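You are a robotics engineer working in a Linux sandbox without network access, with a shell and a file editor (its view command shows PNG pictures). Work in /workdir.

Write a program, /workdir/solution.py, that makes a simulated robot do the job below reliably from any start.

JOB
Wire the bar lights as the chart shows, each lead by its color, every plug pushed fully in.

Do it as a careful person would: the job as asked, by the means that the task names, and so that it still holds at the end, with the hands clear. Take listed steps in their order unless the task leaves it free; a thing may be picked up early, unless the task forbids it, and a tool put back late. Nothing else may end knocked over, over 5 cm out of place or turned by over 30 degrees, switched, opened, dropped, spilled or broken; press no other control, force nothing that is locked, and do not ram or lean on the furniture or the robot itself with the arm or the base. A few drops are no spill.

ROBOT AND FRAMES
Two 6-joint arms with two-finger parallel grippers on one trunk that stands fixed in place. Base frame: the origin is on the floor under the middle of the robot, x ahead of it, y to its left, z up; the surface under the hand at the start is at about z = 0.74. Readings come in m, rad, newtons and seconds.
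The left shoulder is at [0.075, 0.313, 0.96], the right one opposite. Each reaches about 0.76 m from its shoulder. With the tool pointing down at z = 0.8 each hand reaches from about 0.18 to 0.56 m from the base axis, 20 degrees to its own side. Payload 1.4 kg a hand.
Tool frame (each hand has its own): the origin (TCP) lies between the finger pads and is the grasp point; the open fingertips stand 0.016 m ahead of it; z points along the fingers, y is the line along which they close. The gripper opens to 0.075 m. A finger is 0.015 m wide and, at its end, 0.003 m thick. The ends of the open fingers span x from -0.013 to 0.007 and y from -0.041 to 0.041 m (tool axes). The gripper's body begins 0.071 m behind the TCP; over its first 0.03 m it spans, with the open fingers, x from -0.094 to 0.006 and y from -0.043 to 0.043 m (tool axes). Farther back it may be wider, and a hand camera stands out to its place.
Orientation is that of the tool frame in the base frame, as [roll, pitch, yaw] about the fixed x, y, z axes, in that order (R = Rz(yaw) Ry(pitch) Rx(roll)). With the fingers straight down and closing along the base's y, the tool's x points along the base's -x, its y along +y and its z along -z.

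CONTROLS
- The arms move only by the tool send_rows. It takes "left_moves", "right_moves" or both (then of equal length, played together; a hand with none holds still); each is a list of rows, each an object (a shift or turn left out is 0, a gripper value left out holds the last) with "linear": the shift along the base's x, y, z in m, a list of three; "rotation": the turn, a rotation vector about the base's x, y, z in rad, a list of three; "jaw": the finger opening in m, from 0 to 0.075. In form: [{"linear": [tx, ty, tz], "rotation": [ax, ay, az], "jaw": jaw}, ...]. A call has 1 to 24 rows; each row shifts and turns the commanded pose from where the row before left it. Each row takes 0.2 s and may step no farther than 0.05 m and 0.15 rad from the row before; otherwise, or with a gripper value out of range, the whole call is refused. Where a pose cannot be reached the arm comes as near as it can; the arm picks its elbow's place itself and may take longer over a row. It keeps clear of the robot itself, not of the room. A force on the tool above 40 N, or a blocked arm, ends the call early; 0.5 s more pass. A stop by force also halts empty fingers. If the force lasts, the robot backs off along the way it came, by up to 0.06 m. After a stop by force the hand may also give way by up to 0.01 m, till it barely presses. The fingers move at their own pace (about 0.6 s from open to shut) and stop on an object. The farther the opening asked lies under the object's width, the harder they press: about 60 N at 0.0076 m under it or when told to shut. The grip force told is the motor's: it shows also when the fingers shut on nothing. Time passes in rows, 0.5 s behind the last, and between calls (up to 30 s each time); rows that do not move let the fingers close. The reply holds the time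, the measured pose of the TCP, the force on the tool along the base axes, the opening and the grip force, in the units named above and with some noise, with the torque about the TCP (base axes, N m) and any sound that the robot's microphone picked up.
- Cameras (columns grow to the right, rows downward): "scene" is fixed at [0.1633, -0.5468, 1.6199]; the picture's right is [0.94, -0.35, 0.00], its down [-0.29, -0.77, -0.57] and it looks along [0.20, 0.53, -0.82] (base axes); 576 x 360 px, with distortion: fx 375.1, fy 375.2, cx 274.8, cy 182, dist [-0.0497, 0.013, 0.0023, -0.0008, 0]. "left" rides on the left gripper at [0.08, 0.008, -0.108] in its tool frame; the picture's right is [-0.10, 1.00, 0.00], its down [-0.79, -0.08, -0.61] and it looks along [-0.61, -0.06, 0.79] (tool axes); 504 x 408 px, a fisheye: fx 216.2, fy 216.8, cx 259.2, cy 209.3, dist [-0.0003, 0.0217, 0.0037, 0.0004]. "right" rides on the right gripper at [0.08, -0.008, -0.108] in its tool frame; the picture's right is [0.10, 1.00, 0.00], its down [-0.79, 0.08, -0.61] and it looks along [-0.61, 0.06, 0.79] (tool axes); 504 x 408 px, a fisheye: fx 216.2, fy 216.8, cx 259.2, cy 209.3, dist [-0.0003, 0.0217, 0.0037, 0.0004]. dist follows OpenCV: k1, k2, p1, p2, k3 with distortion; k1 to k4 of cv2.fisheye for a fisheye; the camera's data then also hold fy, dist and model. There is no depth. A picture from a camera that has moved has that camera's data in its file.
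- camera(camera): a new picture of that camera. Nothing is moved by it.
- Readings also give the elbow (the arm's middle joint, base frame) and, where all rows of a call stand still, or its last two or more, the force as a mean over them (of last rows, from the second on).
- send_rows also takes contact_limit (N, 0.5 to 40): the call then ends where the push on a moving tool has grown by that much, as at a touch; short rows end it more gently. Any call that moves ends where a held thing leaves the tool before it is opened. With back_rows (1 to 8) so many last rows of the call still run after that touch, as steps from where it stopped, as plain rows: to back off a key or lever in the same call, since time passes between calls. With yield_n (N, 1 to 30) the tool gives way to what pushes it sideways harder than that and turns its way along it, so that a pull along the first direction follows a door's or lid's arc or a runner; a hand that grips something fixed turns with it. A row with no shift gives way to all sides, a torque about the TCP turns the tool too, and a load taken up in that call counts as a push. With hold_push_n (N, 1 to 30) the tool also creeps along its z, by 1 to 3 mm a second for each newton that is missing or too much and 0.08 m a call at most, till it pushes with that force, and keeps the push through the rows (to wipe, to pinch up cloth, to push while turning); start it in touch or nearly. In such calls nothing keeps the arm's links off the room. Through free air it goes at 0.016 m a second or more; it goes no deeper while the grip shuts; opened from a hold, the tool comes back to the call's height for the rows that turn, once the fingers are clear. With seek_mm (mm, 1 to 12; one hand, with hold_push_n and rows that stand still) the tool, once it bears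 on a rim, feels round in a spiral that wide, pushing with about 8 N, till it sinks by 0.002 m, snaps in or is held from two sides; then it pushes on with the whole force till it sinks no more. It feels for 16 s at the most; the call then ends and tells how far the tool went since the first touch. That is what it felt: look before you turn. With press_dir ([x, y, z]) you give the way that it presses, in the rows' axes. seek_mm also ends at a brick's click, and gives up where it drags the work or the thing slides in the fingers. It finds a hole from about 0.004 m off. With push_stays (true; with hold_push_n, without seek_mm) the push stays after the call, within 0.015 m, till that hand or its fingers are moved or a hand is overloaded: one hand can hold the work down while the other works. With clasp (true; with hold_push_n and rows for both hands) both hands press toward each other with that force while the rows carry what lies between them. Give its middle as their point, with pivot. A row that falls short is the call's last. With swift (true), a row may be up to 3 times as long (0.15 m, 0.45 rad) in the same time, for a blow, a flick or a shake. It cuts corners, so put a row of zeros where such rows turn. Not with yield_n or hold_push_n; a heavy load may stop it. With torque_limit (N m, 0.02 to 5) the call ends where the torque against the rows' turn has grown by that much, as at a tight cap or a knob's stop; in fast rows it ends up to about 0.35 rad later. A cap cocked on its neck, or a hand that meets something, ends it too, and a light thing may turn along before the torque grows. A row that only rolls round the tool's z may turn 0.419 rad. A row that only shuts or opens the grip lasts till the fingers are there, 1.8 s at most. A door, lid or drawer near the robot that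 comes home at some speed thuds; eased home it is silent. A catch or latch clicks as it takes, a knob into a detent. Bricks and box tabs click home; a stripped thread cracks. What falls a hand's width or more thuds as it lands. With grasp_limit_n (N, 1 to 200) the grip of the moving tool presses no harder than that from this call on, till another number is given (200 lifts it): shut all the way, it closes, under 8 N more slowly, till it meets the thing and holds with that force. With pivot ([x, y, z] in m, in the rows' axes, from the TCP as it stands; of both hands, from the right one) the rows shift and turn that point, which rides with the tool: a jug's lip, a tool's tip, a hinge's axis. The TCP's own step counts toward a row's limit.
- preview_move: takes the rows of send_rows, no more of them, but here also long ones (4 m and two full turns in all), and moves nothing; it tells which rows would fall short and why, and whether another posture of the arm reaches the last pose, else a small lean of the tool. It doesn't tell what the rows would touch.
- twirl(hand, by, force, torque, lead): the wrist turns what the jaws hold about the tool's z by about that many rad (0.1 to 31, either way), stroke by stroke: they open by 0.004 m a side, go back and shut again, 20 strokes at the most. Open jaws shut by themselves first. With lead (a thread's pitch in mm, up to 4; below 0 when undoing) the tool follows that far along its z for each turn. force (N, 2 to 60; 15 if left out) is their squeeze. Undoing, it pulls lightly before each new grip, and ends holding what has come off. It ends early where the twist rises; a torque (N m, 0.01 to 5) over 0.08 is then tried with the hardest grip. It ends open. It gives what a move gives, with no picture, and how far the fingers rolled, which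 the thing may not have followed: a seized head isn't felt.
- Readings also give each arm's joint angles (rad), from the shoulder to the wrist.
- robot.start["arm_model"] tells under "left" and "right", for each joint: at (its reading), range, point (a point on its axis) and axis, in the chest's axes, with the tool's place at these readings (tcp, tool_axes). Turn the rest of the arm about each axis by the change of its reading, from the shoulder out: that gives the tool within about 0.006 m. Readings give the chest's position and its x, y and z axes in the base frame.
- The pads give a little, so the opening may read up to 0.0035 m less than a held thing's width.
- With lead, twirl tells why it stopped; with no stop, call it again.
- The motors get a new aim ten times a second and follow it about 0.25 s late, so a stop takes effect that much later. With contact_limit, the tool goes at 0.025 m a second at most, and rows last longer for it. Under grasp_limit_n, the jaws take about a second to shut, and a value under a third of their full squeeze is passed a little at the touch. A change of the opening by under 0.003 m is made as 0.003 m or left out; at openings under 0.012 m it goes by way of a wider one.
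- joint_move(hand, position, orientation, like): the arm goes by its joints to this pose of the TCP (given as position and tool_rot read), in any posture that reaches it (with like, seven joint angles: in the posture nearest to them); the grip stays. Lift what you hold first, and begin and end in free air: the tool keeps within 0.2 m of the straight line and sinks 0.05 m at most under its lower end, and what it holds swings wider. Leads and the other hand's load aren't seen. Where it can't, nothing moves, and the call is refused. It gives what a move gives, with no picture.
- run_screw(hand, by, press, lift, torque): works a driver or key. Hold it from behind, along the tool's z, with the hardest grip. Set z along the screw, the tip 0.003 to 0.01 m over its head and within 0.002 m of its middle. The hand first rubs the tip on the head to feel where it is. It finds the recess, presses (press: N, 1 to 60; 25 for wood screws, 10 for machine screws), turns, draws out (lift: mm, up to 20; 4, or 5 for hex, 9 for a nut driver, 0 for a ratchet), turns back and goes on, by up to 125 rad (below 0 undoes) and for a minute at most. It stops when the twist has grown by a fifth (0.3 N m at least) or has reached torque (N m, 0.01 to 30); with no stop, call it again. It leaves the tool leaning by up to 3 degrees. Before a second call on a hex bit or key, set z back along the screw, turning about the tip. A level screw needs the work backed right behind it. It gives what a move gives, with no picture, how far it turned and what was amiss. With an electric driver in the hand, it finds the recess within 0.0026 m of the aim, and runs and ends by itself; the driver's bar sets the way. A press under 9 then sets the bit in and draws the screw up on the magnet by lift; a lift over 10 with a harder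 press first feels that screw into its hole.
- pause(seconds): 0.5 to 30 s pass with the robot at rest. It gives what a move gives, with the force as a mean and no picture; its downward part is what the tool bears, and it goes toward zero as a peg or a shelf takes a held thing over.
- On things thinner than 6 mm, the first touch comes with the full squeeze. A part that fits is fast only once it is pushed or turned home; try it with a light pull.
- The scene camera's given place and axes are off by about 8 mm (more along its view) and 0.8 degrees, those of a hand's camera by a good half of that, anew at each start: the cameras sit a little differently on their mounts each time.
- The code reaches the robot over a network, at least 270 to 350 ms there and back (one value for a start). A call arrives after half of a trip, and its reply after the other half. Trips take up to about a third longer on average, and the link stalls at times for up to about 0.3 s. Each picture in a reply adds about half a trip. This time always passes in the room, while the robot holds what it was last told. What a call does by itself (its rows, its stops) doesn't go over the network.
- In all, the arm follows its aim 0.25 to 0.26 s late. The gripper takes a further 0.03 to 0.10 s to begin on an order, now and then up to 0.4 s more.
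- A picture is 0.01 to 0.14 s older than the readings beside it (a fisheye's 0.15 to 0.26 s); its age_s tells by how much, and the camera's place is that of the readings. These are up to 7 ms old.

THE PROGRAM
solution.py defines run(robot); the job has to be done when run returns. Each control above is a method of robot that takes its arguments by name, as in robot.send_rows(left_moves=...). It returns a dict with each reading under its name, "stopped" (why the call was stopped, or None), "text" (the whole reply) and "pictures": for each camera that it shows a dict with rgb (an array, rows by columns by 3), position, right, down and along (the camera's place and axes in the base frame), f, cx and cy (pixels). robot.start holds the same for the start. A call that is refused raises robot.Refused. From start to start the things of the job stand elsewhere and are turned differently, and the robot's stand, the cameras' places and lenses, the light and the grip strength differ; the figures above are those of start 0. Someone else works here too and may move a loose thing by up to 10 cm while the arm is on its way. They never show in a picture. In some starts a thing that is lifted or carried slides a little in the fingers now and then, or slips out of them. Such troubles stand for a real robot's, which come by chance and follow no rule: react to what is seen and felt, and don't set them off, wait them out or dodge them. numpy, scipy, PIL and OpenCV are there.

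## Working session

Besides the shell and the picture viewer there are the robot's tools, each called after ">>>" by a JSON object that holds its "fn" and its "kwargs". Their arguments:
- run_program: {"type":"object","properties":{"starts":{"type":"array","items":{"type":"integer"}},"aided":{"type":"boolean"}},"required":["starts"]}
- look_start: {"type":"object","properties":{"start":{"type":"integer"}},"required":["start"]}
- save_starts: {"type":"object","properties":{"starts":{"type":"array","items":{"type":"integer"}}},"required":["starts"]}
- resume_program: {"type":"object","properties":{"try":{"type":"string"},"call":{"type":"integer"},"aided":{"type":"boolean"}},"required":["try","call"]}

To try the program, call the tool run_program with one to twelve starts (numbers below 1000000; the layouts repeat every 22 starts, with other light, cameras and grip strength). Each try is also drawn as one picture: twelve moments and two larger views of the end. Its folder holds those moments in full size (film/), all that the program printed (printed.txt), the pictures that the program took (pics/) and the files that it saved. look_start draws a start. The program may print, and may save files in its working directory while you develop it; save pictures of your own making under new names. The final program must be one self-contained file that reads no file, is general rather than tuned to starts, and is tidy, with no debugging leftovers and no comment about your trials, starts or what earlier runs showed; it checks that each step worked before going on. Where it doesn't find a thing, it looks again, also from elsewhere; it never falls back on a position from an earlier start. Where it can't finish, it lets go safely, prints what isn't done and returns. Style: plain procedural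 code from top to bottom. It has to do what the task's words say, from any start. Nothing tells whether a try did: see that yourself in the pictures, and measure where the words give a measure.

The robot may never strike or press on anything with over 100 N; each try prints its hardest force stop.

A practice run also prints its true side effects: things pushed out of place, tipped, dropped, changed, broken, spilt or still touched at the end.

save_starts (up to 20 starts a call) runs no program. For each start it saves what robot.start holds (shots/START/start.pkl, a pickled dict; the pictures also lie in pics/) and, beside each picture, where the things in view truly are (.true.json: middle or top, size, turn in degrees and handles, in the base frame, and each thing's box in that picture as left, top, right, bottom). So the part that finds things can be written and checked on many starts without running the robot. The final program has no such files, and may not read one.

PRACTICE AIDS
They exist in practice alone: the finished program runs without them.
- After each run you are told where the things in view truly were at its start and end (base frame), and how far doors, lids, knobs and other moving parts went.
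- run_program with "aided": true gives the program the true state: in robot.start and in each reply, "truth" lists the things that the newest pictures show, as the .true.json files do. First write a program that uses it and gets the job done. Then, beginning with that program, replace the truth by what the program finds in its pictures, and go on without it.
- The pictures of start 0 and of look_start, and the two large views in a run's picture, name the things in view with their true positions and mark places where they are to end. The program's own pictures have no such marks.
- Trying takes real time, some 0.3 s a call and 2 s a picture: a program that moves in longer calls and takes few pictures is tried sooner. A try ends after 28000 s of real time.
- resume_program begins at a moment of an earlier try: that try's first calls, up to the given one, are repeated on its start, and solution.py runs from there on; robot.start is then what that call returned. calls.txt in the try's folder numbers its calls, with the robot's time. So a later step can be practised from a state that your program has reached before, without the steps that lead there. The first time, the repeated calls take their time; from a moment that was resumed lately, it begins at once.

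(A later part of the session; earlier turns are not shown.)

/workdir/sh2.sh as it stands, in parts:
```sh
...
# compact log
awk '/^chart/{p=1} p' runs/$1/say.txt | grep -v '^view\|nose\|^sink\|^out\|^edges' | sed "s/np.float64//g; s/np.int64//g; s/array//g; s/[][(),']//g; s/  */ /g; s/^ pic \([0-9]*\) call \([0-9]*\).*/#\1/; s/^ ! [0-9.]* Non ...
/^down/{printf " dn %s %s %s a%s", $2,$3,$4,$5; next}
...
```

>>> {"fn": "run_program", "kwargs": {"starts": [100,101,102,103,104,105,106,107,108,109,110,111]}}

```text
start 100: the program ran to its end; ended at 1368 s after 531 calls; force stops 0; side effects: none; picture: runs/039_start100/film.png
truly, at the start (base frame, m): black lead middle [0.343, -0.024, 0.743]; black plug middle [0.311, 0.165, 0.746], turned -21.0 degrees; black plug middle [0.374, -0.213, 0.746], turned 1.0 degrees; yellow lead middle [0.437, 0.023, 0.743]; yellow plug middle [0.421, 0.214, 0.746], turned -35.0 degrees; yellow plug middle [0.453, -0.168, 0.746], turned -53.0 degrees; green lead middle [0.543, -0.038, 0.743]; green plug middle [0.535, -0.23, 0.746], turned 41.0 degrees; red lead middle [0.554, -0.105, 0.744]; red plug middle [0.544, 0.086, 0.748], turned -172.0 degrees; red plug middle [0.537, -0.295, 0.746], turned -8.0 degrees; blue lead middle [0.591, -0.023, 0.743]; blue plug middle [0.572, 0.167, 0.746], turned 111.0 degrees; blue plug middle [0.607, -0.214, 0.746], turned 49.0 degrees; red breaker middle [0.46, 0.38, 0.774], turned -90.0 degrees; main breaker middle [0.35, 0.47, 0.774], turned -90.0 degrees
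truly, at the end (base frame, m): black lead middle [0.35, 0.197, 0.75]; black plug middle [0.452, 0.235, 0.765], turned 8.0 degrees; black plug middle [0.452, 0.158, 0.764], turned 171.0 degrees; yellow lead middle [0.349, 0.085, 0.751]; yellow plug middle [0.452, 0.118, 0.764], turned 13.0 degrees; yellow plug middle [0.452, 0.056, 0.765], turned 148.0 degrees; green lead middle [0.372, -0.082, 0.751]; green plug middle [0.452, 0.02, 0.765], turned 38.0 degrees; green plug middle [0.452, -0.205, 0.765], turned -154.0 degrees; red lead middle [0.352, -0.067, 0.748]; red plug middle [0.452, -0.016, 0.765], turned -10.0 degrees; red plug middle [0.451, -0.125, 0.764], turned 172.0 degrees; blue lead middle [0.367, -0.171, 0.752]; blue plug middle [0.452, -0.285, 0.764], turned -8.0 degrees; blue plug middle [0.451, -0.052, 0.764], turned -169.0 degrees; main breaker middle [0.35, 0.47, 0.774], turned -90.0 degrees
truly, parts that move: brown mailer left front ear turns from 90 (shut) to 0 (open) degrees: -0 at the start, -0 to -0 on the way, -0 at the end; brown mailer left inner wall turns from 90 (shut) to 0 (open) degrees: 0 at the start, 0 to 0 on the way, 0 at the end; brown mailer left wall top turns from 90 (shut) to 0 (open) degrees: -0 at the start, -0 to -0 on the way, -0 at the end; brown mailer left outer wall turns from 90 (shut) to 0 (open) degrees: -0 at the start, -0 to -0 on the way, -0 at the end; brown mailer left back ear turns from 90 (shut) to 0 (open) degrees: 0 at the start, 0 to 0 on the way, 0 at the end; brown mailer front wall turns from 90 (shut) to 0 (open) degrees: 0 at the start, 0 to 0 on the way, 0 at the end
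All ten plugs are home.
seated 10 takes 13 pushes 10

start 101: the program ran to its end; ended at 1132 s after 469 calls; force stops 0; side effects: none; picture: runs/039_start101/film.png
truly, at the start (base frame, m): black lead middle [0.399, 0.105, 0.743]; black plug middle [0.39, 0.296, 0.746], turned -61.0 degrees; black plug middle [0.408, -0.086, 0.746], turned -33.0 degrees; yellow lead middle [0.418, 0.034, 0.744]; yellow plug middle [0.333, 0.205, 0.746], turned -33.0 degrees; yellow plug middle [0.472, -0.149, 0.746], turned -98.0 degrees; green lead middle [0.591, 0.002, 0.743]; green plug middle [0.597, 0.194, 0.746], turned 24.0 degrees; green plug middle [0.586, -0.19, 0.746], turned 13.0 degrees; red lead middle [0.607, -0.094, 0.743]; red plug middle [0.62, 0.097, 0.746], turned 22.0 degrees; red plug middle [0.6, -0.286, 0.746], turned 14.0 degrees; blue lead middle [0.669, 0.021, 0.743]; blue plug middle [0.677, 0.213, 0.746], turned -55.0 degrees; blue plug middle [0.66, -0.17, 0.746], turned -20.0 degrees; brown mailer left front ear middle [0.377, -0.543, 0.741], turned to -0.0 degrees (shut 90.0, open 0.0)
truly, at the end (base frame, m): black lead middle [0.4, 0.241, 0.749]; black plug middle [0.502, 0.285, 0.764], turned 16.0 degrees; black plug middle [0.502, 0.208, 0.764], turned -151.0 degrees; yellow lead middle [0.399, 0.137, 0.751]; yellow plug middle [0.502, 0.168, 0.765], turned 25.0 degrees; yellow plug middle [0.502, 0.106, 0.765], turned 177.0 degrees; green lead middle [0.416, -0.041, 0.749]; green plug middle [0.501, 0.07, 0.764], turned -59.0 degrees; green plug middle [0.502, -0.155, 0.764], turned -164.0 degrees; red lead middle [0.402, -0.026, 0.75]; red plug middle [0.502, -0.075, 0.764], turned 13.0 degrees; red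 plug middle [0.502, 0.034, 0.765], turned -176.0 degrees; blue lead middle [0.421, -0.129, 0.757]; blue plug middle [0.502, -0.235, 0.764], turned 90.0 degrees; blue plug middle [0.501, -0.002, 0.764], turned 91.0 degrees; main breaker middle [0.4, 0.52, 0.774], turned -90.0 degrees
truly, parts that move: brown mailer left front ear turns from 90 (shut) to 0 (open) degrees: -0 at the start, -0 to -0 on the way, -0 at the end; brown mailer left inner wall turns from 90 (shut) to 0 (open) degrees: 0 at the start, 0 to 0 on the way, 0 at the end; brown mailer front wall turns from 90 (shut) to 0 (open) degrees: 0 at the start, 0 to 0 on the way, 0 at the end; brown mailer left outer wall turns from 90 (shut) to 0 (open) degrees: -0 at the start, -0 to -0 on the way, -0 at the end; brown mailer left lid wing turns from 90 (shut) to 0 (open) degrees: 0 at the start, 0 to 0 on the way, 0 at the end; brown mailer left wall top turns from 90 (shut) to 0 (open) degrees: -0 at the start, -0 to -0 on the way, -0 at the end
All ten plugs are home.
seated 10 takes 14 pushes 11

start 102: the program ran to its end; ended at 1248 s after 479 calls; force stops 0; side effects: none; picture: runs/039_start102/film.png
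truly, at the start (base frame, m): black lead middle [0.396, 0.067, 0.744]; black plug middle [0.441, 0.253, 0.746], turned -71.0 degrees; black plug middle [0.357, -0.119, 0.746], turned -146.0 degrees; yellow lead middle [0.432, 0.069, 0.743]; yellow plug middle [0.389, 0.255, 0.746], turned -27.0 degrees; yellow plug middle [0.458, -0.12, 0.746], turned -71.0 degrees; green lead middle [0.669, 0.106, 0.743]; green plug middle [0.696, 0.296, 0.746], turned 163.0 degrees; green plug middle [0.637, -0.083, 0.75], turned 13.0 degrees; red lead middle [0.641, -0.035, 0.743]; red plug middle [0.649, 0.156, 0.746], turned -25.0 degrees; red plug middle [0.657, -0.225, 0.746], turned -6.0 degrees; blue lead middle [0.625, 0.028, 0.743]; blue plug middle [0.611, 0.219, 0.746], turned -63.0 degrees; blue plug middle [0.639, -0.163, 0.746], turned -38.0 degrees; red breaker middle [0.51, 0.43, 0.774], turned -90.0 degrees
truly, at the end (base frame, m): black lead middle [0.402, 0.235, 0.75]; black plug middle [0.502, 0.285, 0.764], turned 0.0 degrees; black plug middle [0.501, 0.208, 0.764], turned 178.0 degrees; yellow lead middle [0.403, 0.146, 0.749]; yellow plug middle [0.502, 0.168, 0.765], turned -9.0 degrees; yellow plug middle [0.501, 0.106, 0.764], turned 163.0 degrees; green lead middle [0.416, -0.043, 0.749]; green plug middle [0.501, 0.07, 0.764], turned -8.0 degrees; green plug middle [0.502, -0.155, 0.765], turned 168.0 degrees; red lead middle [0.403, -0.032, 0.752]; red plug middle [0.502, -0.075, 0.765], turned 90.0 degrees; red plug middle [0.502, 0.034, 0.765], turned 104.0 degrees; blue lead middle [0.421, -0.129, 0.758]; blue plug middle [0.502, -0.235, 0.764], turned 90.0 degrees; blue plug middle [0.502, -0.002, 0.764], turned 90.0 degrees; main breaker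 middle [0.4, 0.52, 0.774], turned -90.0 degrees
truly, parts that move: brown mailer left front ear turns from 90 (shut) to 0 (open) degrees: -0 at the start, -0 to -0 on the way, -0 at the end; brown mailer left inner wall turns from 90 (shut) to 0 (open) degrees: 0 at the start, 0 to 0 on the way, 0 at the end; brown mailer front wall turns from 90 (shut) to 0 (open) degrees: 0 at the start, 0 to 0 on the way, 0 at the end; brown mailer left wall top turns from 90 (shut) to 0 (open) degrees: -0 at the start, -0 to -0 on the way, -0 at the end; brown mailer left outer wall turns from 90 (shut) to 0 (open) degrees: -0 at the start, -0 to -0 on the way, -0 at the end
All ten plugs are home.
seated 10 takes 14 pushes 10

start 103: the program ran to its end; ended at 1072 s after 446 calls; force stops 0; side effects: none; picture: runs/039_start103/film.png
truly, at the start (base frame, m): black lead middle [0.397, -0.053, 0.743]; black plug middle [0.389, 0.137, 0.746], turned -37.0 degrees; black plug middle [0.376, -0.241, 0.746], turned -57.0 degrees; yellow lead middle [0.429, 0.076, 0.744]; yellow plug middle [0.491, 0.256, 0.746], turned -146.0 degrees; yellow plug middle [0.356, -0.1, 0.746], turned -83.0 degrees; green lead middle [0.678, 0.059, 0.743]; green plug middle [0.704, 0.25, 0.746], turned 5.0 degrees; green plug middle [0.655, -0.131, 0.746], turned 1.0 degrees; red lead middle [0.618, -0.111, 0.743]; red plug middle [0.62, 0.081, 0.746], turned -45.0 degrees; red plug middle [0.615, -0.302, 0.746], turned -27.0 degrees; blue lead middle [0.64, -0.006, 0.743]; blue plug middle [0.633, 0.186, 0.746], turned -50.0 degrees; blue plug middle [0.647, -0.197, 0.746], turned -15.0 degrees; main breaker middle [0.4, 0.47, 0.774], turned -90.0 degrees
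truly, at the end (base frame, m): black lead middle [0.4, 0.197, 0.75]; black plug middle [0.502, 0.235, 0.765], turned 20.0 degrees; black plug middle [0.502, 0.158, 0.764], turned -178.0 degrees; yellow lead middle [0.399, 0.087, 0.751]; yellow plug middle [0.502, 0.118, 0.765], turned 19.0 degrees; yellow plug middle [0.502, 0.056, 0.765], turned -162.0 degrees; green lead middle [0.416, -0.093, 0.75]; green plug middle [0.502, 0.02, 0.764], turned 6.0 degrees; green plug middle [0.502, -0.205, 0.765], turned 174.0 degrees; red lead middle [0.402, -0.074, 0.75]; red plug middle [0.502, -0.125, 0.765], turned -2.0 degrees; red plug middle [0.502, -0.016, 0.765], turned -135.0 degrees; blue lead middle [0.42, -0.159, 0.753]; blue plug middle [0.502, -0.052, 0.765], turned 22.0 degrees; blue plug middle [0.502, -0.285, 0.765], turned -160.0 degrees; main breaker middle [0.4, 0.47, 0.774], turned -90.0 degrees
truly, parts that move: brown mailer left front ear turns from 90 (shut) to 0 (open) degrees: -0 at the start, -0 to -0 on the way, -0 at the end; brown mailer left inner wall turns from 90 (shut) to 0 (open) degrees: 0 at the start, 0 to 0 on the way, 0 at the end; brown mailer front wall turns from 90 (shut) to 0 (open) degrees: 0 at the start, 0 to 0 on the way, 0 at the end; brown mailer left back ear turns from 90 (shut) to 0 (open) degrees: 0 at the start, 0 to 0 on the way, 0 at the end
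All ten plugs are home.
seated 10 takes 14 pushes 10

start 104: the program ran to its end; ended at 975 s after 423 calls; force stops 0; side effects: none; picture: runs/039_start104/film.png
truly, at the start (base frame, m): black lead middle [0.4, -0.023, 0.743]; black plug middle [0.445, 0.163, 0.746], turned -44.0 degrees; black plug middle [0.355, -0.21, 0.746], turned -22.0 degrees; yellow lead middle [0.424, -0.103, 0.743]; yellow plug middle [0.439, 0.088, 0.746], turned -44.0 degrees; yellow plug middle [0.408, -0.294, 0.746], turned -62.0 degrees; green lead middle [0.56, -0.01, 0.743]; green plug middle [0.545, 0.18, 0.746], turned -63.0 degrees; green plug middle [0.592, -0.198, 0.746], turned 42.0 degrees; red lead middle [0.584, -0.093, 0.745]; red plug middle [0.59, 0.092, 0.746], turned -79.0 degrees; red plug middle [0.546, -0.279, 0.746], turned -37.0 degrees; blue lead middle [0.578, -0.058, 0.744]; blue plug middle [0.594, 0.128, 0.746], turned -155.0 degrees; main breaker middle [0.35, 0.47, 0.774], turned -90.0 degrees; thumb nut middle [0.385, 0.57, 0.756], turned -90.0 degrees
truly, at the end (base frame, m): black lead middle [0.353, 0.181, 0.747]; black plug middle [0.451, 0.235, 0.764], turned -16.0 degrees; black plug middle [0.452, 0.158, 0.764], turned 169.0 degrees; yellow lead middle [0.349, 0.087, 0.752]; yellow plug middle [0.451, 0.118, 0.766], turned 155.0 degrees; yellow plug middle [0.452, 0.056, 0.765], turned 158.0 degrees; green lead middle [0.366, -0.096, 0.749]; green plug middle [0.451, -0.205, 0.764], turned 18.0 degrees; green plug middle [0.452, 0.02, 0.764], turned 163.0 degrees; red lead middle [0.351, -0.071, 0.75]; red plug middle [0.451, -0.125, 0.764], turned 11.0 degrees; red plug middle [0.452, -0.016, 0.765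], turned -155.0 degrees; blue lead middle [0.368, -0.166, 0.753]; blue plug middle [0.452, -0.052, 0.765], turned -12.0 degrees; blue plug middle [0.451, -0.285, 0.764], turned 159.0 degrees; brown mailer left front ear middle [0.327, -0.593, 0.741], turned to -0.0 degrees (shut 90.0, open 0.0)
truly, parts that move: brown mailer left front ear turns from 90 (shut) to 0 (open) degrees: -0 at the start, -0 to -0 on the way, -0 at the end; brown mailer left inner wall turns from 90 (shut) to 0 (open) degrees: 0 at the start, 0 to 0 on the way, 0 at the end; brown mailer left wall top turns from 90 (shut) to 0 (open) degrees: -0 at the start, -0 to -0 on the way, -0 at the end
All ten plugs are home.
seated 10 takes 12 pushes 11

start 105: the program ran to its end; ended at 896 s after 381 calls; force stops 0; side effects: none; picture: runs/039_start105/film.png
truly, at the start (base frame, m): black lead middle [0.361, 0.017, 0.744]; black plug middle [0.368, 0.209, 0.746], turned 95.0 degrees; black plug middle [0.355, -0.174, 0.746], turned 111.0 degrees; yellow lead middle [0.372, -0.038, 0.743]; yellow plug middle [0.311, 0.144, 0.746], turned -24.0 degrees; yellow plug middle [0.424, -0.222, 0.746], turned -49.0 degrees; green lead middle [0.546, 0.031, 0.743]; green plug middle [0.551, 0.222, 0.746], turned -32.0 degrees; green plug middle [0.54, -0.161, 0.746], turned -11.0 degrees; red lead middle [0.566, -0.082, 0.743]; red plug middle [0.587, 0.108, 0.746], turned -51.0 degrees; red plug middle [0.544, -0.273, 0.746], turned -33.0 degrees; blue lead middle [0.624, -0.008, 0.743]; blue plug middle [0.622, 0.184, 0.746], turned -52.0 degrees; blue plug middle [0.626, -0.2, 0.746], turned -17.0 degrees; red breaker middle [0.46, 0.38, 0.774], turned -90.0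 degrees
truly, at the end (base frame, m): black lead middle [0.351, 0.186, 0.75]; black plug middle [0.451, 0.235, 0.764], turned -8.0 degrees; black plug middle [0.452, 0.158, 0.765], turned 172.0 degrees; yellow lead middle [0.353, 0.096, 0.749]; yellow plug middle [0.451, 0.118, 0.765], turned 99.0 degrees; yellow plug middle [0.452, 0.056, 0.765], turned 148.0 degrees; green lead middle [0.367, -0.09, 0.749]; green plug middle [0.452, 0.02, 0.765], turned -9.0 degrees; green plug middle [0.451, -0.205, 0.764], turned -170.0 degrees; red lead middle [0.352, -0.074, 0.75]; red plug middle [0.452, -0.125, 0.765], turned 13.0 degrees; red plug middle [0.452, -0.016, 0.765], turned -155.0 degrees; blue lead middle [0.367, -0.166, 0.753]; blue plug middle [0.451, -0.052, 0.764], turned 48.0 degrees; blue plug middle [0.452, -0.285, 0.764], turned 178.0 degrees; main breaker middle [0.35, 0.47, 0.774], turned -90.0 degrees
truly, parts that move: brown mailer left front ear turns from 90 (shut) to 0 (open) degrees: -0 at the start, -0 to -0 on the way, -0 at the end; brown mailer left inner wall turns from 90 (shut) to 0 (open) degrees: 0 at the start, 0 to 0 on the way, 0 at the end; brown mailer left wall top turns from 90 (shut) to 0 (open) degrees: -0 at the start, -0 to -0 on the way, -0 at the end; brown mailer left outer wall turns from 90 (shut) to 0 (open) degrees: -0 at the start, -0 to -0 on the way, -0 at the end; brown mailer left back ear turns from 90 (shut) to 0 (open) degrees: 0 at the start, 0 to 0 on the way, 0 at the end
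All ten plugs are home.
seated 10 takes 10 pushes 10

start 106: the program ran to its end; ended at 889 s after 378 calls; force stops 0; side effects: none; picture: runs/039_start106/film.png
truly, at the start (base frame, m): black lead middle [0.422, 0.116, 0.743]; black plug middle [0.395, 0.306, 0.746], turned 38.0 degrees; black plug middle [0.449, -0.073, 0.746], turned 36.0 degrees; yellow lead middle [0.43, -0.137, 0.743]; yellow plug middle [0.412, 0.054, 0.746], turned 12.0 degrees; yellow plug middle [0.446, -0.328, 0.746], turned 39.0 degrees; green lead middle [0.552, 0.029, 0.744]; green plug middle [0.549, 0.221, 0.746], turned -175.0 degrees; green plug middle [0.563, -0.162, 0.746], turned -38.0 degrees; red lead middle [0.544, -0.037, 0.744]; red plug middle [0.541, 0.154, 0.746], turned -43.0 degrees; red plug middle [0.548, -0.229, 0.746], turned -131.0 degrees; blue lead middle [0.586, -0.109, 0.743]; blue plug middle [0.588, 0.083, 0.746], turned -43.0 degrees; blue plug middle [0.583, -0.301, 0.746], turned -16.0 degrees; main breaker middle [0.35, 0.47, 0.774], turned -90.0 degrees
truly, at the end (base frame, m): black lead middle [0.352, 0.182, 0.748]; black plug middle [0.451, 0.235, 0.764], turned -7.0 degrees; black plug middle [0.452, 0.158, 0.764], turned -168.0 degrees; yellow lead middle [0.349, 0.085, 0.751]; yellow plug middle [0.452, 0.118, 0.764], turned -8.0 degrees; yellow plug middle [0.452, 0.056, 0.765], turned -111.0 degrees; green lead middle [0.366, -0.092, 0.749]; green plug middle [0.452, 0.02, 0.765], turned 2.0 degrees; green plug middle [0.451, -0.205, 0.764], turned -177.0 degrees; red lead middle [0.355, -0.088, 0.75]; red plug middle [0.452, -0.125, 0.765], turned -54.0 degrees; red plug middle [0.452, -0.016,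 0.765], turned -145.0 degrees; blue lead middle [0.367, -0.171, 0.754]; blue plug middle [0.452, -0.285, 0.765], turned 15.0 degrees; blue plug middle [0.451, -0.052, 0.764], turned 163.0 degrees; main breaker middle [0.35, 0.47, 0.774], turned -90.0 degrees
truly, parts that move: brown mailer left front ear turns from 90 (shut) to 0 (open) degrees: -0 at the start, -0 to -0 on the way, -0 at the end; brown mailer left inner wall turns from 90 (shut) to 0 (open) degrees: 0 at the start, 0 to 0 on the way, 0 at the end
All ten plugs are home.
seated 10 takes 11 pushes 10

start 107: the program ran to its end; ended at 981 s after 410 calls; force stops 0; side effects: none; picture: runs/039_start107/film.png
truly, at the start (base frame, m): black lead middle [0.333, 0.01, 0.743]; black plug middle [0.319, 0.201, 0.746], turned -26.0 degrees; black plug middle [0.347, -0.181, 0.746], turned -5.0 degrees; yellow lead middle [0.401, 0.026, 0.743]; yellow plug middle [0.412, 0.218, 0.746], turned -43.0 degrees; yellow plug middle [0.389, -0.165, 0.746], turned -61.0 degrees; green lead middle [0.548, 0.069, 0.743]; green plug middle [0.57, 0.26, 0.746], turned -43.0 degrees; green plug middle [0.541, -0.121, 0.746], turned 47.0 degrees; red lead middle [0.573, -0.027, 0.744]; red plug middle [0.539, 0.154, 0.746], turned -68.0 degrees; red plug middle [0.545, -0.214, 0.746], turned -150.0 degrees; blue lead middle [0.598, -0.066, 0.743]; blue plug middle [0.577, 0.124, 0.746], turned -44.0 degrees; blue plug middle [0.619, -0.257, 0.746], turned -23.0 degrees; main breaker middle [0.35, 0.47, 0.774], turned -90.0 degrees
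truly, at the end (base frame, m): black lead middle [0.35, 0.196, 0.75]; black plug middle [0.452, 0.235, 0.764], turned 10.0 degrees; black plug middle [0.452, 0.158, 0.764], turned 172.0 degrees; yellow lead middle [0.349, 0.087, 0.751]; yellow plug middle [0.452, 0.118, 0.765], turned -10.0 degrees; yellow plug middle [0.452, 0.056, 0.765], turned 171.0 degrees; green lead middle [0.367, -0.091, 0.749]; green plug middle [0.452, 0.02, 0.765], turned -15.0 degrees; green plug middle [0.452, -0.205, 0.764], turned 152.0 degrees; red lead middle [0.352, -0.08, 0.762]; red plug middle [0.452, -0.125, 0.764], turned 90.0 degrees; red plug middle [0.451, -0.016, 0.764], turned 90.0 degrees; blue lead middle [0.366, -0.17, 0.754]; blue plug middle [0.452, -0.285, 0.764], turned -9.0 degrees; blue plug middle [0.451, -0.052, 0.764], turned 168.0 degrees; main breaker middle [0.35, 0.47, 0.774], turned -90.0 degrees
truly, parts that move: brown mailer left front ear turns from 90 (shut) to 0 (open) degrees: -0 at the start, -0 to -0 on the way, -0 at the end; brown mailer left inner wall turns from 90 (shut) to 0 (open) degrees: 0 at the start, 0 to 0 on the way, 0 at the end
All ten plugs are home.
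seated 10 takes 12 pushes 10

start 108: the program ran to its end; ended at 861 s after 372 calls; force stops 1, the hardest at 40 N; side effects: none; picture: runs/039_start108/film.png
truly, at the start (base frame, m): black lead middle [0.393, 0.131, 0.743]; black plug middle [0.419, 0.321, 0.746], turned -38.0 degrees; black plug middle [0.367, -0.058, 0.746], turned -17.0 degrees; yellow lead middle [0.439, -0.126, 0.743]; yellow plug middle [0.423, 0.066, 0.746], turned -28.0 degrees; yellow plug middle [0.454, -0.317, 0.746], turned -28.0 degrees; green lead middle [0.621, 0.094, 0.743]; green plug middle [0.644, 0.285, 0.746], turned -20.0 degrees; green plug middle [0.598, -0.096, 0.746], turned 39.0 degrees; red lead middle [0.57, -0.044, 0.743]; red plug middle [0.569, 0.146, 0.746], turned -99.0 degrees; red plug middle [0.559, -0.235, 0.746], turned -64.0 degrees; blue lead middle [0.604, -0.096, 0.744]; blue plug middle [0.541, 0.079, 0.746], turned -58.0 degrees; blue plug middle [0.608, -0.285, 0.746], turned -39.0 degrees; main breaker middle [0.35, 0.47, 0.774], turned -90.0 degrees
truly, at the end (base frame, m): black lead middle [0.35, 0.194, 0.749]; black plug middle [0.452, 0.235, 0.764], turned -4.0 degrees; black plug middle [0.452, 0.158, 0.764], turned -167.0 degrees; yellow lead middle [0.349, 0.086, 0.75]; yellow plug middle [0.452, 0.118, 0.765], turned 57.0 degrees; yellow plug middle [0.452, 0.056, 0.764], turned -174.0 degrees; green lead middle [0.366, -0.092, 0.749]; green plug middle [0.452, 0.02, 0.764], turned -6.0 degrees; green plug middle [0.451, -0.205, 0.764], turned 154.0 degrees; red lead middle [0.351, -0.076, 0.749]; red plug middle [0.451, -0.125, 0.764], turned 5.0 degrees; red plug middle [0.451, -0.016, 0.764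], turned 173.0 degrees; blue lead middle [0.368, -0.172, 0.749]; blue plug middle [0.451, -0.285, 0.764], turned -3.0 degrees; blue plug middle [0.452, -0.052, 0.764], turned -180.0 degrees; main breaker middle [0.35, 0.47, 0.774], turned -90.0 degrees
truly, parts that move: brown mailer left front ear turns from 90 (shut) to 0 (open) degrees: -0 at the start, -0 to -0 on the way, -0 at the end; brown mailer left inner wall turns from 90 (shut) to 0 (open) degrees: 0 at the start, 0 to 0 on the way, 0 at the end
All ten plugs are home.
seated 10 takes 10 pushes 10

start 109: the program ran to its end; ended at 930 s after 399 calls; force stops 0; side effects: none; picture: runs/039_start109/film.png
truly, at the start (base frame, m): black lead middle [0.361, -0.001, 0.743]; black plug middle [0.366, 0.191, 0.746], turned -32.0 degrees; black plug middle [0.357, -0.192, 0.746], turned -10.0 degrees; yellow lead middle [0.381, -0.158, 0.743]; yellow plug middle [0.417, 0.03, 0.746], turned -50.0 degrees; yellow plug middle [0.346, -0.347, 0.746], turned -68.0 degrees; green lead middle [0.571, -0.103, 0.744]; green plug middle [0.573, 0.089, 0.746], turned -7.0 degrees; green plug middle [0.578, -0.294, 0.746], turned -86.0 degrees; red lead middle [0.559, -0.218, 0.745]; red plug middle [0.545, -0.409, 0.746], turned 23.0 degrees; blue lead middle [0.597, -0.008, 0.744]; blue plug middle [0.639, 0.179, 0.746], turned -54.0 degrees; blue plug middle [0.539, -0.191, 0.746], turned -113.0 degrees; main breaker middle [0.35, 0.37, 0.774], turned -90.0 degrees; thumb nut middle [0.385, 0.47, 0.756], turned -90.0 degrees
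truly, at the end (base frame, m): black lead middle [0.352, 0.082, 0.749]; black plug middle [0.452, 0.135, 0.764], turned 13.0 degrees; black plug middle [0.452, 0.058, 0.764], turned 167.0 degrees; yellow lead middle [0.35, -0.022, 0.75]; yellow plug middle [0.452, 0.018, 0.764], turned 3.0 degrees; yellow plug middle [0.452, -0.044, 0.764], turned 158.0 degrees; green lead middle [0.366, -0.196, 0.749]; green plug middle [0.452, -0.305, 0.764], turned -21.0 degrees; green plug middle [0.451, -0.08, 0.764], turned -159.0 degrees; red lead middle [0.351, -0.166, 0.75]; red plug middle [0.452, -0.116, 0.765], turned 31.0 degrees; red plug middle [0.452, -0.225, 0.764], turned -170.0 degrees; blue lead middle [0.367, -0.264, 0.752]; blue plug middle [0.452, -0.152, 0.764], turned -4.0 degrees; blue plug middle [0.451, -0.385, 0.765], turned -164.0 degrees; thumb nut middle [0.385, 0.47, 0.756], turned -90.0 degrees
truly, parts that move: brown mailer left front ear turns from 90 (shut) to 0 (open) degrees: -0 at the start, -0 to -0 on the way, -0 at the end; brown mailer left inner wall turns from 90 (shut) to 0 (open) degrees: 0 at the start, 0 to 0 on the way, 0 at the end; brown mailer left wall top turns from 90 (shut) to 0 (open) degrees: -0 at the start, -0 to -0 on the way, -0 at the end; brown mailer left outer wall turns from 90 (shut) to 0 (open) degrees: -0 at the start, -0 to -0 on the way, -0 at the end
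All ten plugs are home.
seated 10 takes 11 pushes 10

start 110: the program ran to its end; ended at 905 s after 382 calls; force stops 0; side effects: none; picture: runs/039_start110/film.png
truly, at the start (base frame, m): black lead middle [0.344, 0.192, 0.743]; black plug middle [0.345, 0.384, 0.746], turned -31.0 degrees; black plug middle [0.343, 0.001, 0.746], turned -9.0 degrees; yellow lead middle [0.41, 0.105, 0.743]; yellow plug middle [0.4, 0.296, 0.746], turned -36.0 degrees; yellow plug middle [0.421, -0.087, 0.746], turned -55.0 degrees; green lead middle [0.568, 0.192, 0.744]; green plug middle [0.572, 0.383, 0.746], turned -104.0 degrees; green plug middle [0.592, 0.002, 0.746], turned -80.0 degrees; red lead middle [0.577, 0.119, 0.743]; red plug middle [0.581, 0.308, 0.746], turned -172.0 degrees; red plug middle [0.544, -0.069, 0.746], turned 7.0 degrees; blue lead middle [0.618, 0.089, 0.743]; blue plug middle [0.619, 0.28, 0.746], turned 13.0 degrees; blue plug middle [0.618, -0.103, 0.746], turned 11.0 degrees; brown mailer left front ear middle [0.327, -0.493, 0.741], turned to -0.0 degrees (shut 90.0, open 0.0)
truly, at the end (base frame, m): black lead middle [0.365, 0.26, 0.752]; black plug middle [0.451, 0.335, 0.764], turned 23.0 degrees; black plug middle [0.452, 0.258, 0.765], turned -33.0 degrees; yellow lead middle [0.356, 0.163, 0.748]; yellow plug middle [0.452, 0.218, 0.765], turned -25.0 degrees; yellow plug middle [0.452, 0.156, 0.765], turned 139.0 degrees; green lead middle [0.366, 0.007, 0.749]; green plug middle [0.452, 0.12, 0.764], turned 6.0 degrees; green plug middle [0.452, -0.105, 0.764], turned -171.0 degrees; red lead middle [0.351, 0.036, 0.75]; red plug middle [0.451, 0.084, 0.764], turned 28.0 degrees; red plug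 middle [0.452, -0.025, 0.765], turned 168.0 degrees; blue lead middle [0.367, -0.067, 0.752]; blue plug middle [0.452, 0.048, 0.764], turned 0.0 degrees; blue plug middle [0.451, -0.185, 0.764], turned 180.0 degrees; main breaker middle [0.35, 0.57, 0.774], turned -90.0 degrees
truly, parts that move: brown mailer left front ear turns from 90 (shut) to 0 (open) degrees: -0 at the start, -0 to -0 on the way, -0 at the end; brown mailer front wall turns from 90 (shut) to 0 (open) degrees: 0 at the start, 0 to 0 on the way, 0 at the end; brown mailer left inner wall turns from 90 (shut) to 0 (open) degrees: 0 at the start, 0 to 0 on the way, 0 at the end; brown mailer left outer wall turns from 90 (shut) to 0 (open) degrees: -0 at the start, -0 to -0 on the way, -0 at the end
All ten plugs are home.
seated 10 takes 10 pushes 10

start 111: the program ran to its end; ended at 891 s after 378 calls; force stops 0; side effects: none; picture: runs/039_start111/film.png
truly, at the start (base frame, m): black lead middle [0.407, 0.138, 0.743]; black plug middle [0.469, 0.32, 0.746], turned 37.0 degrees; black plug middle [0.354, -0.046, 0.746], turned 9.0 degrees; yellow lead middle [0.348, -0.023, 0.743]; yellow plug middle [0.319, 0.166, 0.746], turned 22.0 degrees; yellow plug middle [0.383, -0.211, 0.746], turned 98.0 degrees; green lead middle [0.549, -0.008, 0.743]; green plug middle [0.55, 0.184, 0.746], turned 13.0 degrees; green plug middle [0.55, -0.199, 0.746], turned 14.0 degrees; red lead middle [0.566, -0.127, 0.743]; red plug middle [0.566, 0.064, 0.746], turned -32.0 degrees; red plug middle [0.566, -0.319, 0.746], turned -26.0 degrees; blue lead middle [0.619, -0.001, 0.743]; blue plug middle [0.62, 0.191, 0.746], turned -53.0 degrees; blue plug middle [0.619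, -0.192, 0.746], turned -18.0 degrees; brown mailer left front ear middle [0.327, -0.593, 0.741], turned to -0.0 degrees (shut 90.0, open 0.0)
truly, at the end (base frame, m): black lead middle [0.35, 0.197, 0.75]; black plug middle [0.452, 0.235, 0.764], turned -15.0 degrees; black plug middle [0.452, 0.158, 0.764], turned 171.0 degrees; yellow lead middle [0.349, 0.087, 0.751]; yellow plug middle [0.452, 0.118, 0.765], turned 60.0 degrees; yellow plug middle [0.452, 0.056, 0.765], turned -142.0 degrees; green lead middle [0.366, -0.098, 0.749]; green plug middle [0.452, -0.205, 0.764], turned 20.0 degrees; green plug middle [0.451, 0.02, 0.764], turned 176.0 degrees; red lead middle [0.352, -0.071, 0.75]; red plug middle [0.452, -0.125, 0.764], turned -12.0 degrees; red plug middle [0.452, -0.016, 0.765], turned -179.0 degrees; blue lead middle [0.367, -0.171, 0.753]; blue plug middle [0.452, -0.285, 0.765], turned -23.0 degrees; blue plug middle [0.451, -0.052, 0.764], turned -157.0 degrees; brown mailer left front ear middle [0.327, -0.593, 0.741], turned to -0.0 degrees (shut 90.0, open 0.0)
truly, parts that move: brown mailer left front ear turns from 90 (shut) to 0 (open) degrees: -0 at the start, -0 to -0 on the way, -0 at the end; brown mailer left inner wall turns from 90 (shut) to 0 (open) degrees: 0 at the start, 0 to 0 on the way, 0 at the end; brown mailer left wall top turns from 90 (shut) to 0 (open) degrees: -0 at the start, -0 to -0 on the way, -0 at the end
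All ten plugs are home.
seated 10 takes 10 pushes 11
```

```bash
cd /workdir; grep -h '  !' runs/039_*/say.txt | grep -v "None \['heard: snap'\]" | cut -c1-230 | sed 's/^  ! [0-9.]* //' | sed 's/row [0-9]*//g; s/short by.*//' | sort | uniq -c | sort -rn; grep -B12 -A8 'stopped in' runs/039_start108/say.txt | cut -c1-200; grep -h '^out' runs/039_*/say.txt | awk '{print $4}' | sort -n | uniq -c
```

```text
     14 None ['right hand out of reach, approached as far as the arm can:  (: joint 4 at its end (1 is at the shoulder); 
      1 stopped in  (right hand): the force on the tool passed its limit at 40 N (the readings are from after the stop); the commanded pose is now the measured one []
      1 stopped in  (right hand): the arm was blocked; the commanded pose is now the measured one ['heard: snap']
  nose -2.0 [ 2.4 -0.6 -1.4]
  nose -5.0 [ 3.  -0.7 -0.8]
  nose -8.0 [ 3.6 -0.4 -1.5]
touch [ 6.7  0.1 -1.4] [-9.2 -2.3  0.3]
  ! 764.0 None ['heard: snap']
push [13.2 -0.  -0.6] 6.5 True [-3.1  3.   1.5] [-0.2 -1.3 -0. ]
  pic 84 call 334 right
  pic 85 call 336 right
== red [(array([ -96. , -300.9]), np.float64(-69.0), np.float64(0.19), 'right', (0, 30, 0))]
  pic 86 call 338 right
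  pic 87 call 340 right
raised [  -0.6  -95.5 -300.9  -68.4    1.3    1.2] 0.18 592
  ! 791.4 stopped in row 7 (right hand): the force on the tool passed its limit at 40 N (the readings are from after the stop); the commanded pose is now the measured one []
sink 0.1 [-0.6  1.3  1.3]
down [-1.1 -2.5  0.1] 0.0 [-0.6  1.3  1.3]
shut [-1.1 -2.1  0.1] 0.011
  pic 88 call 349 right
edges [195.2 208. ] 0.214
held [-0.1 -0.3  2. ]
  pic 89 call 351 right
view [-0.  -0.4 -0.6  0.1 -0.1 -0.1] 26
      2 -2.5
      3 -2.0
     17 -1.5
     42 -1.0
     43 -0.5
     12 0.0
      1 0.5
```

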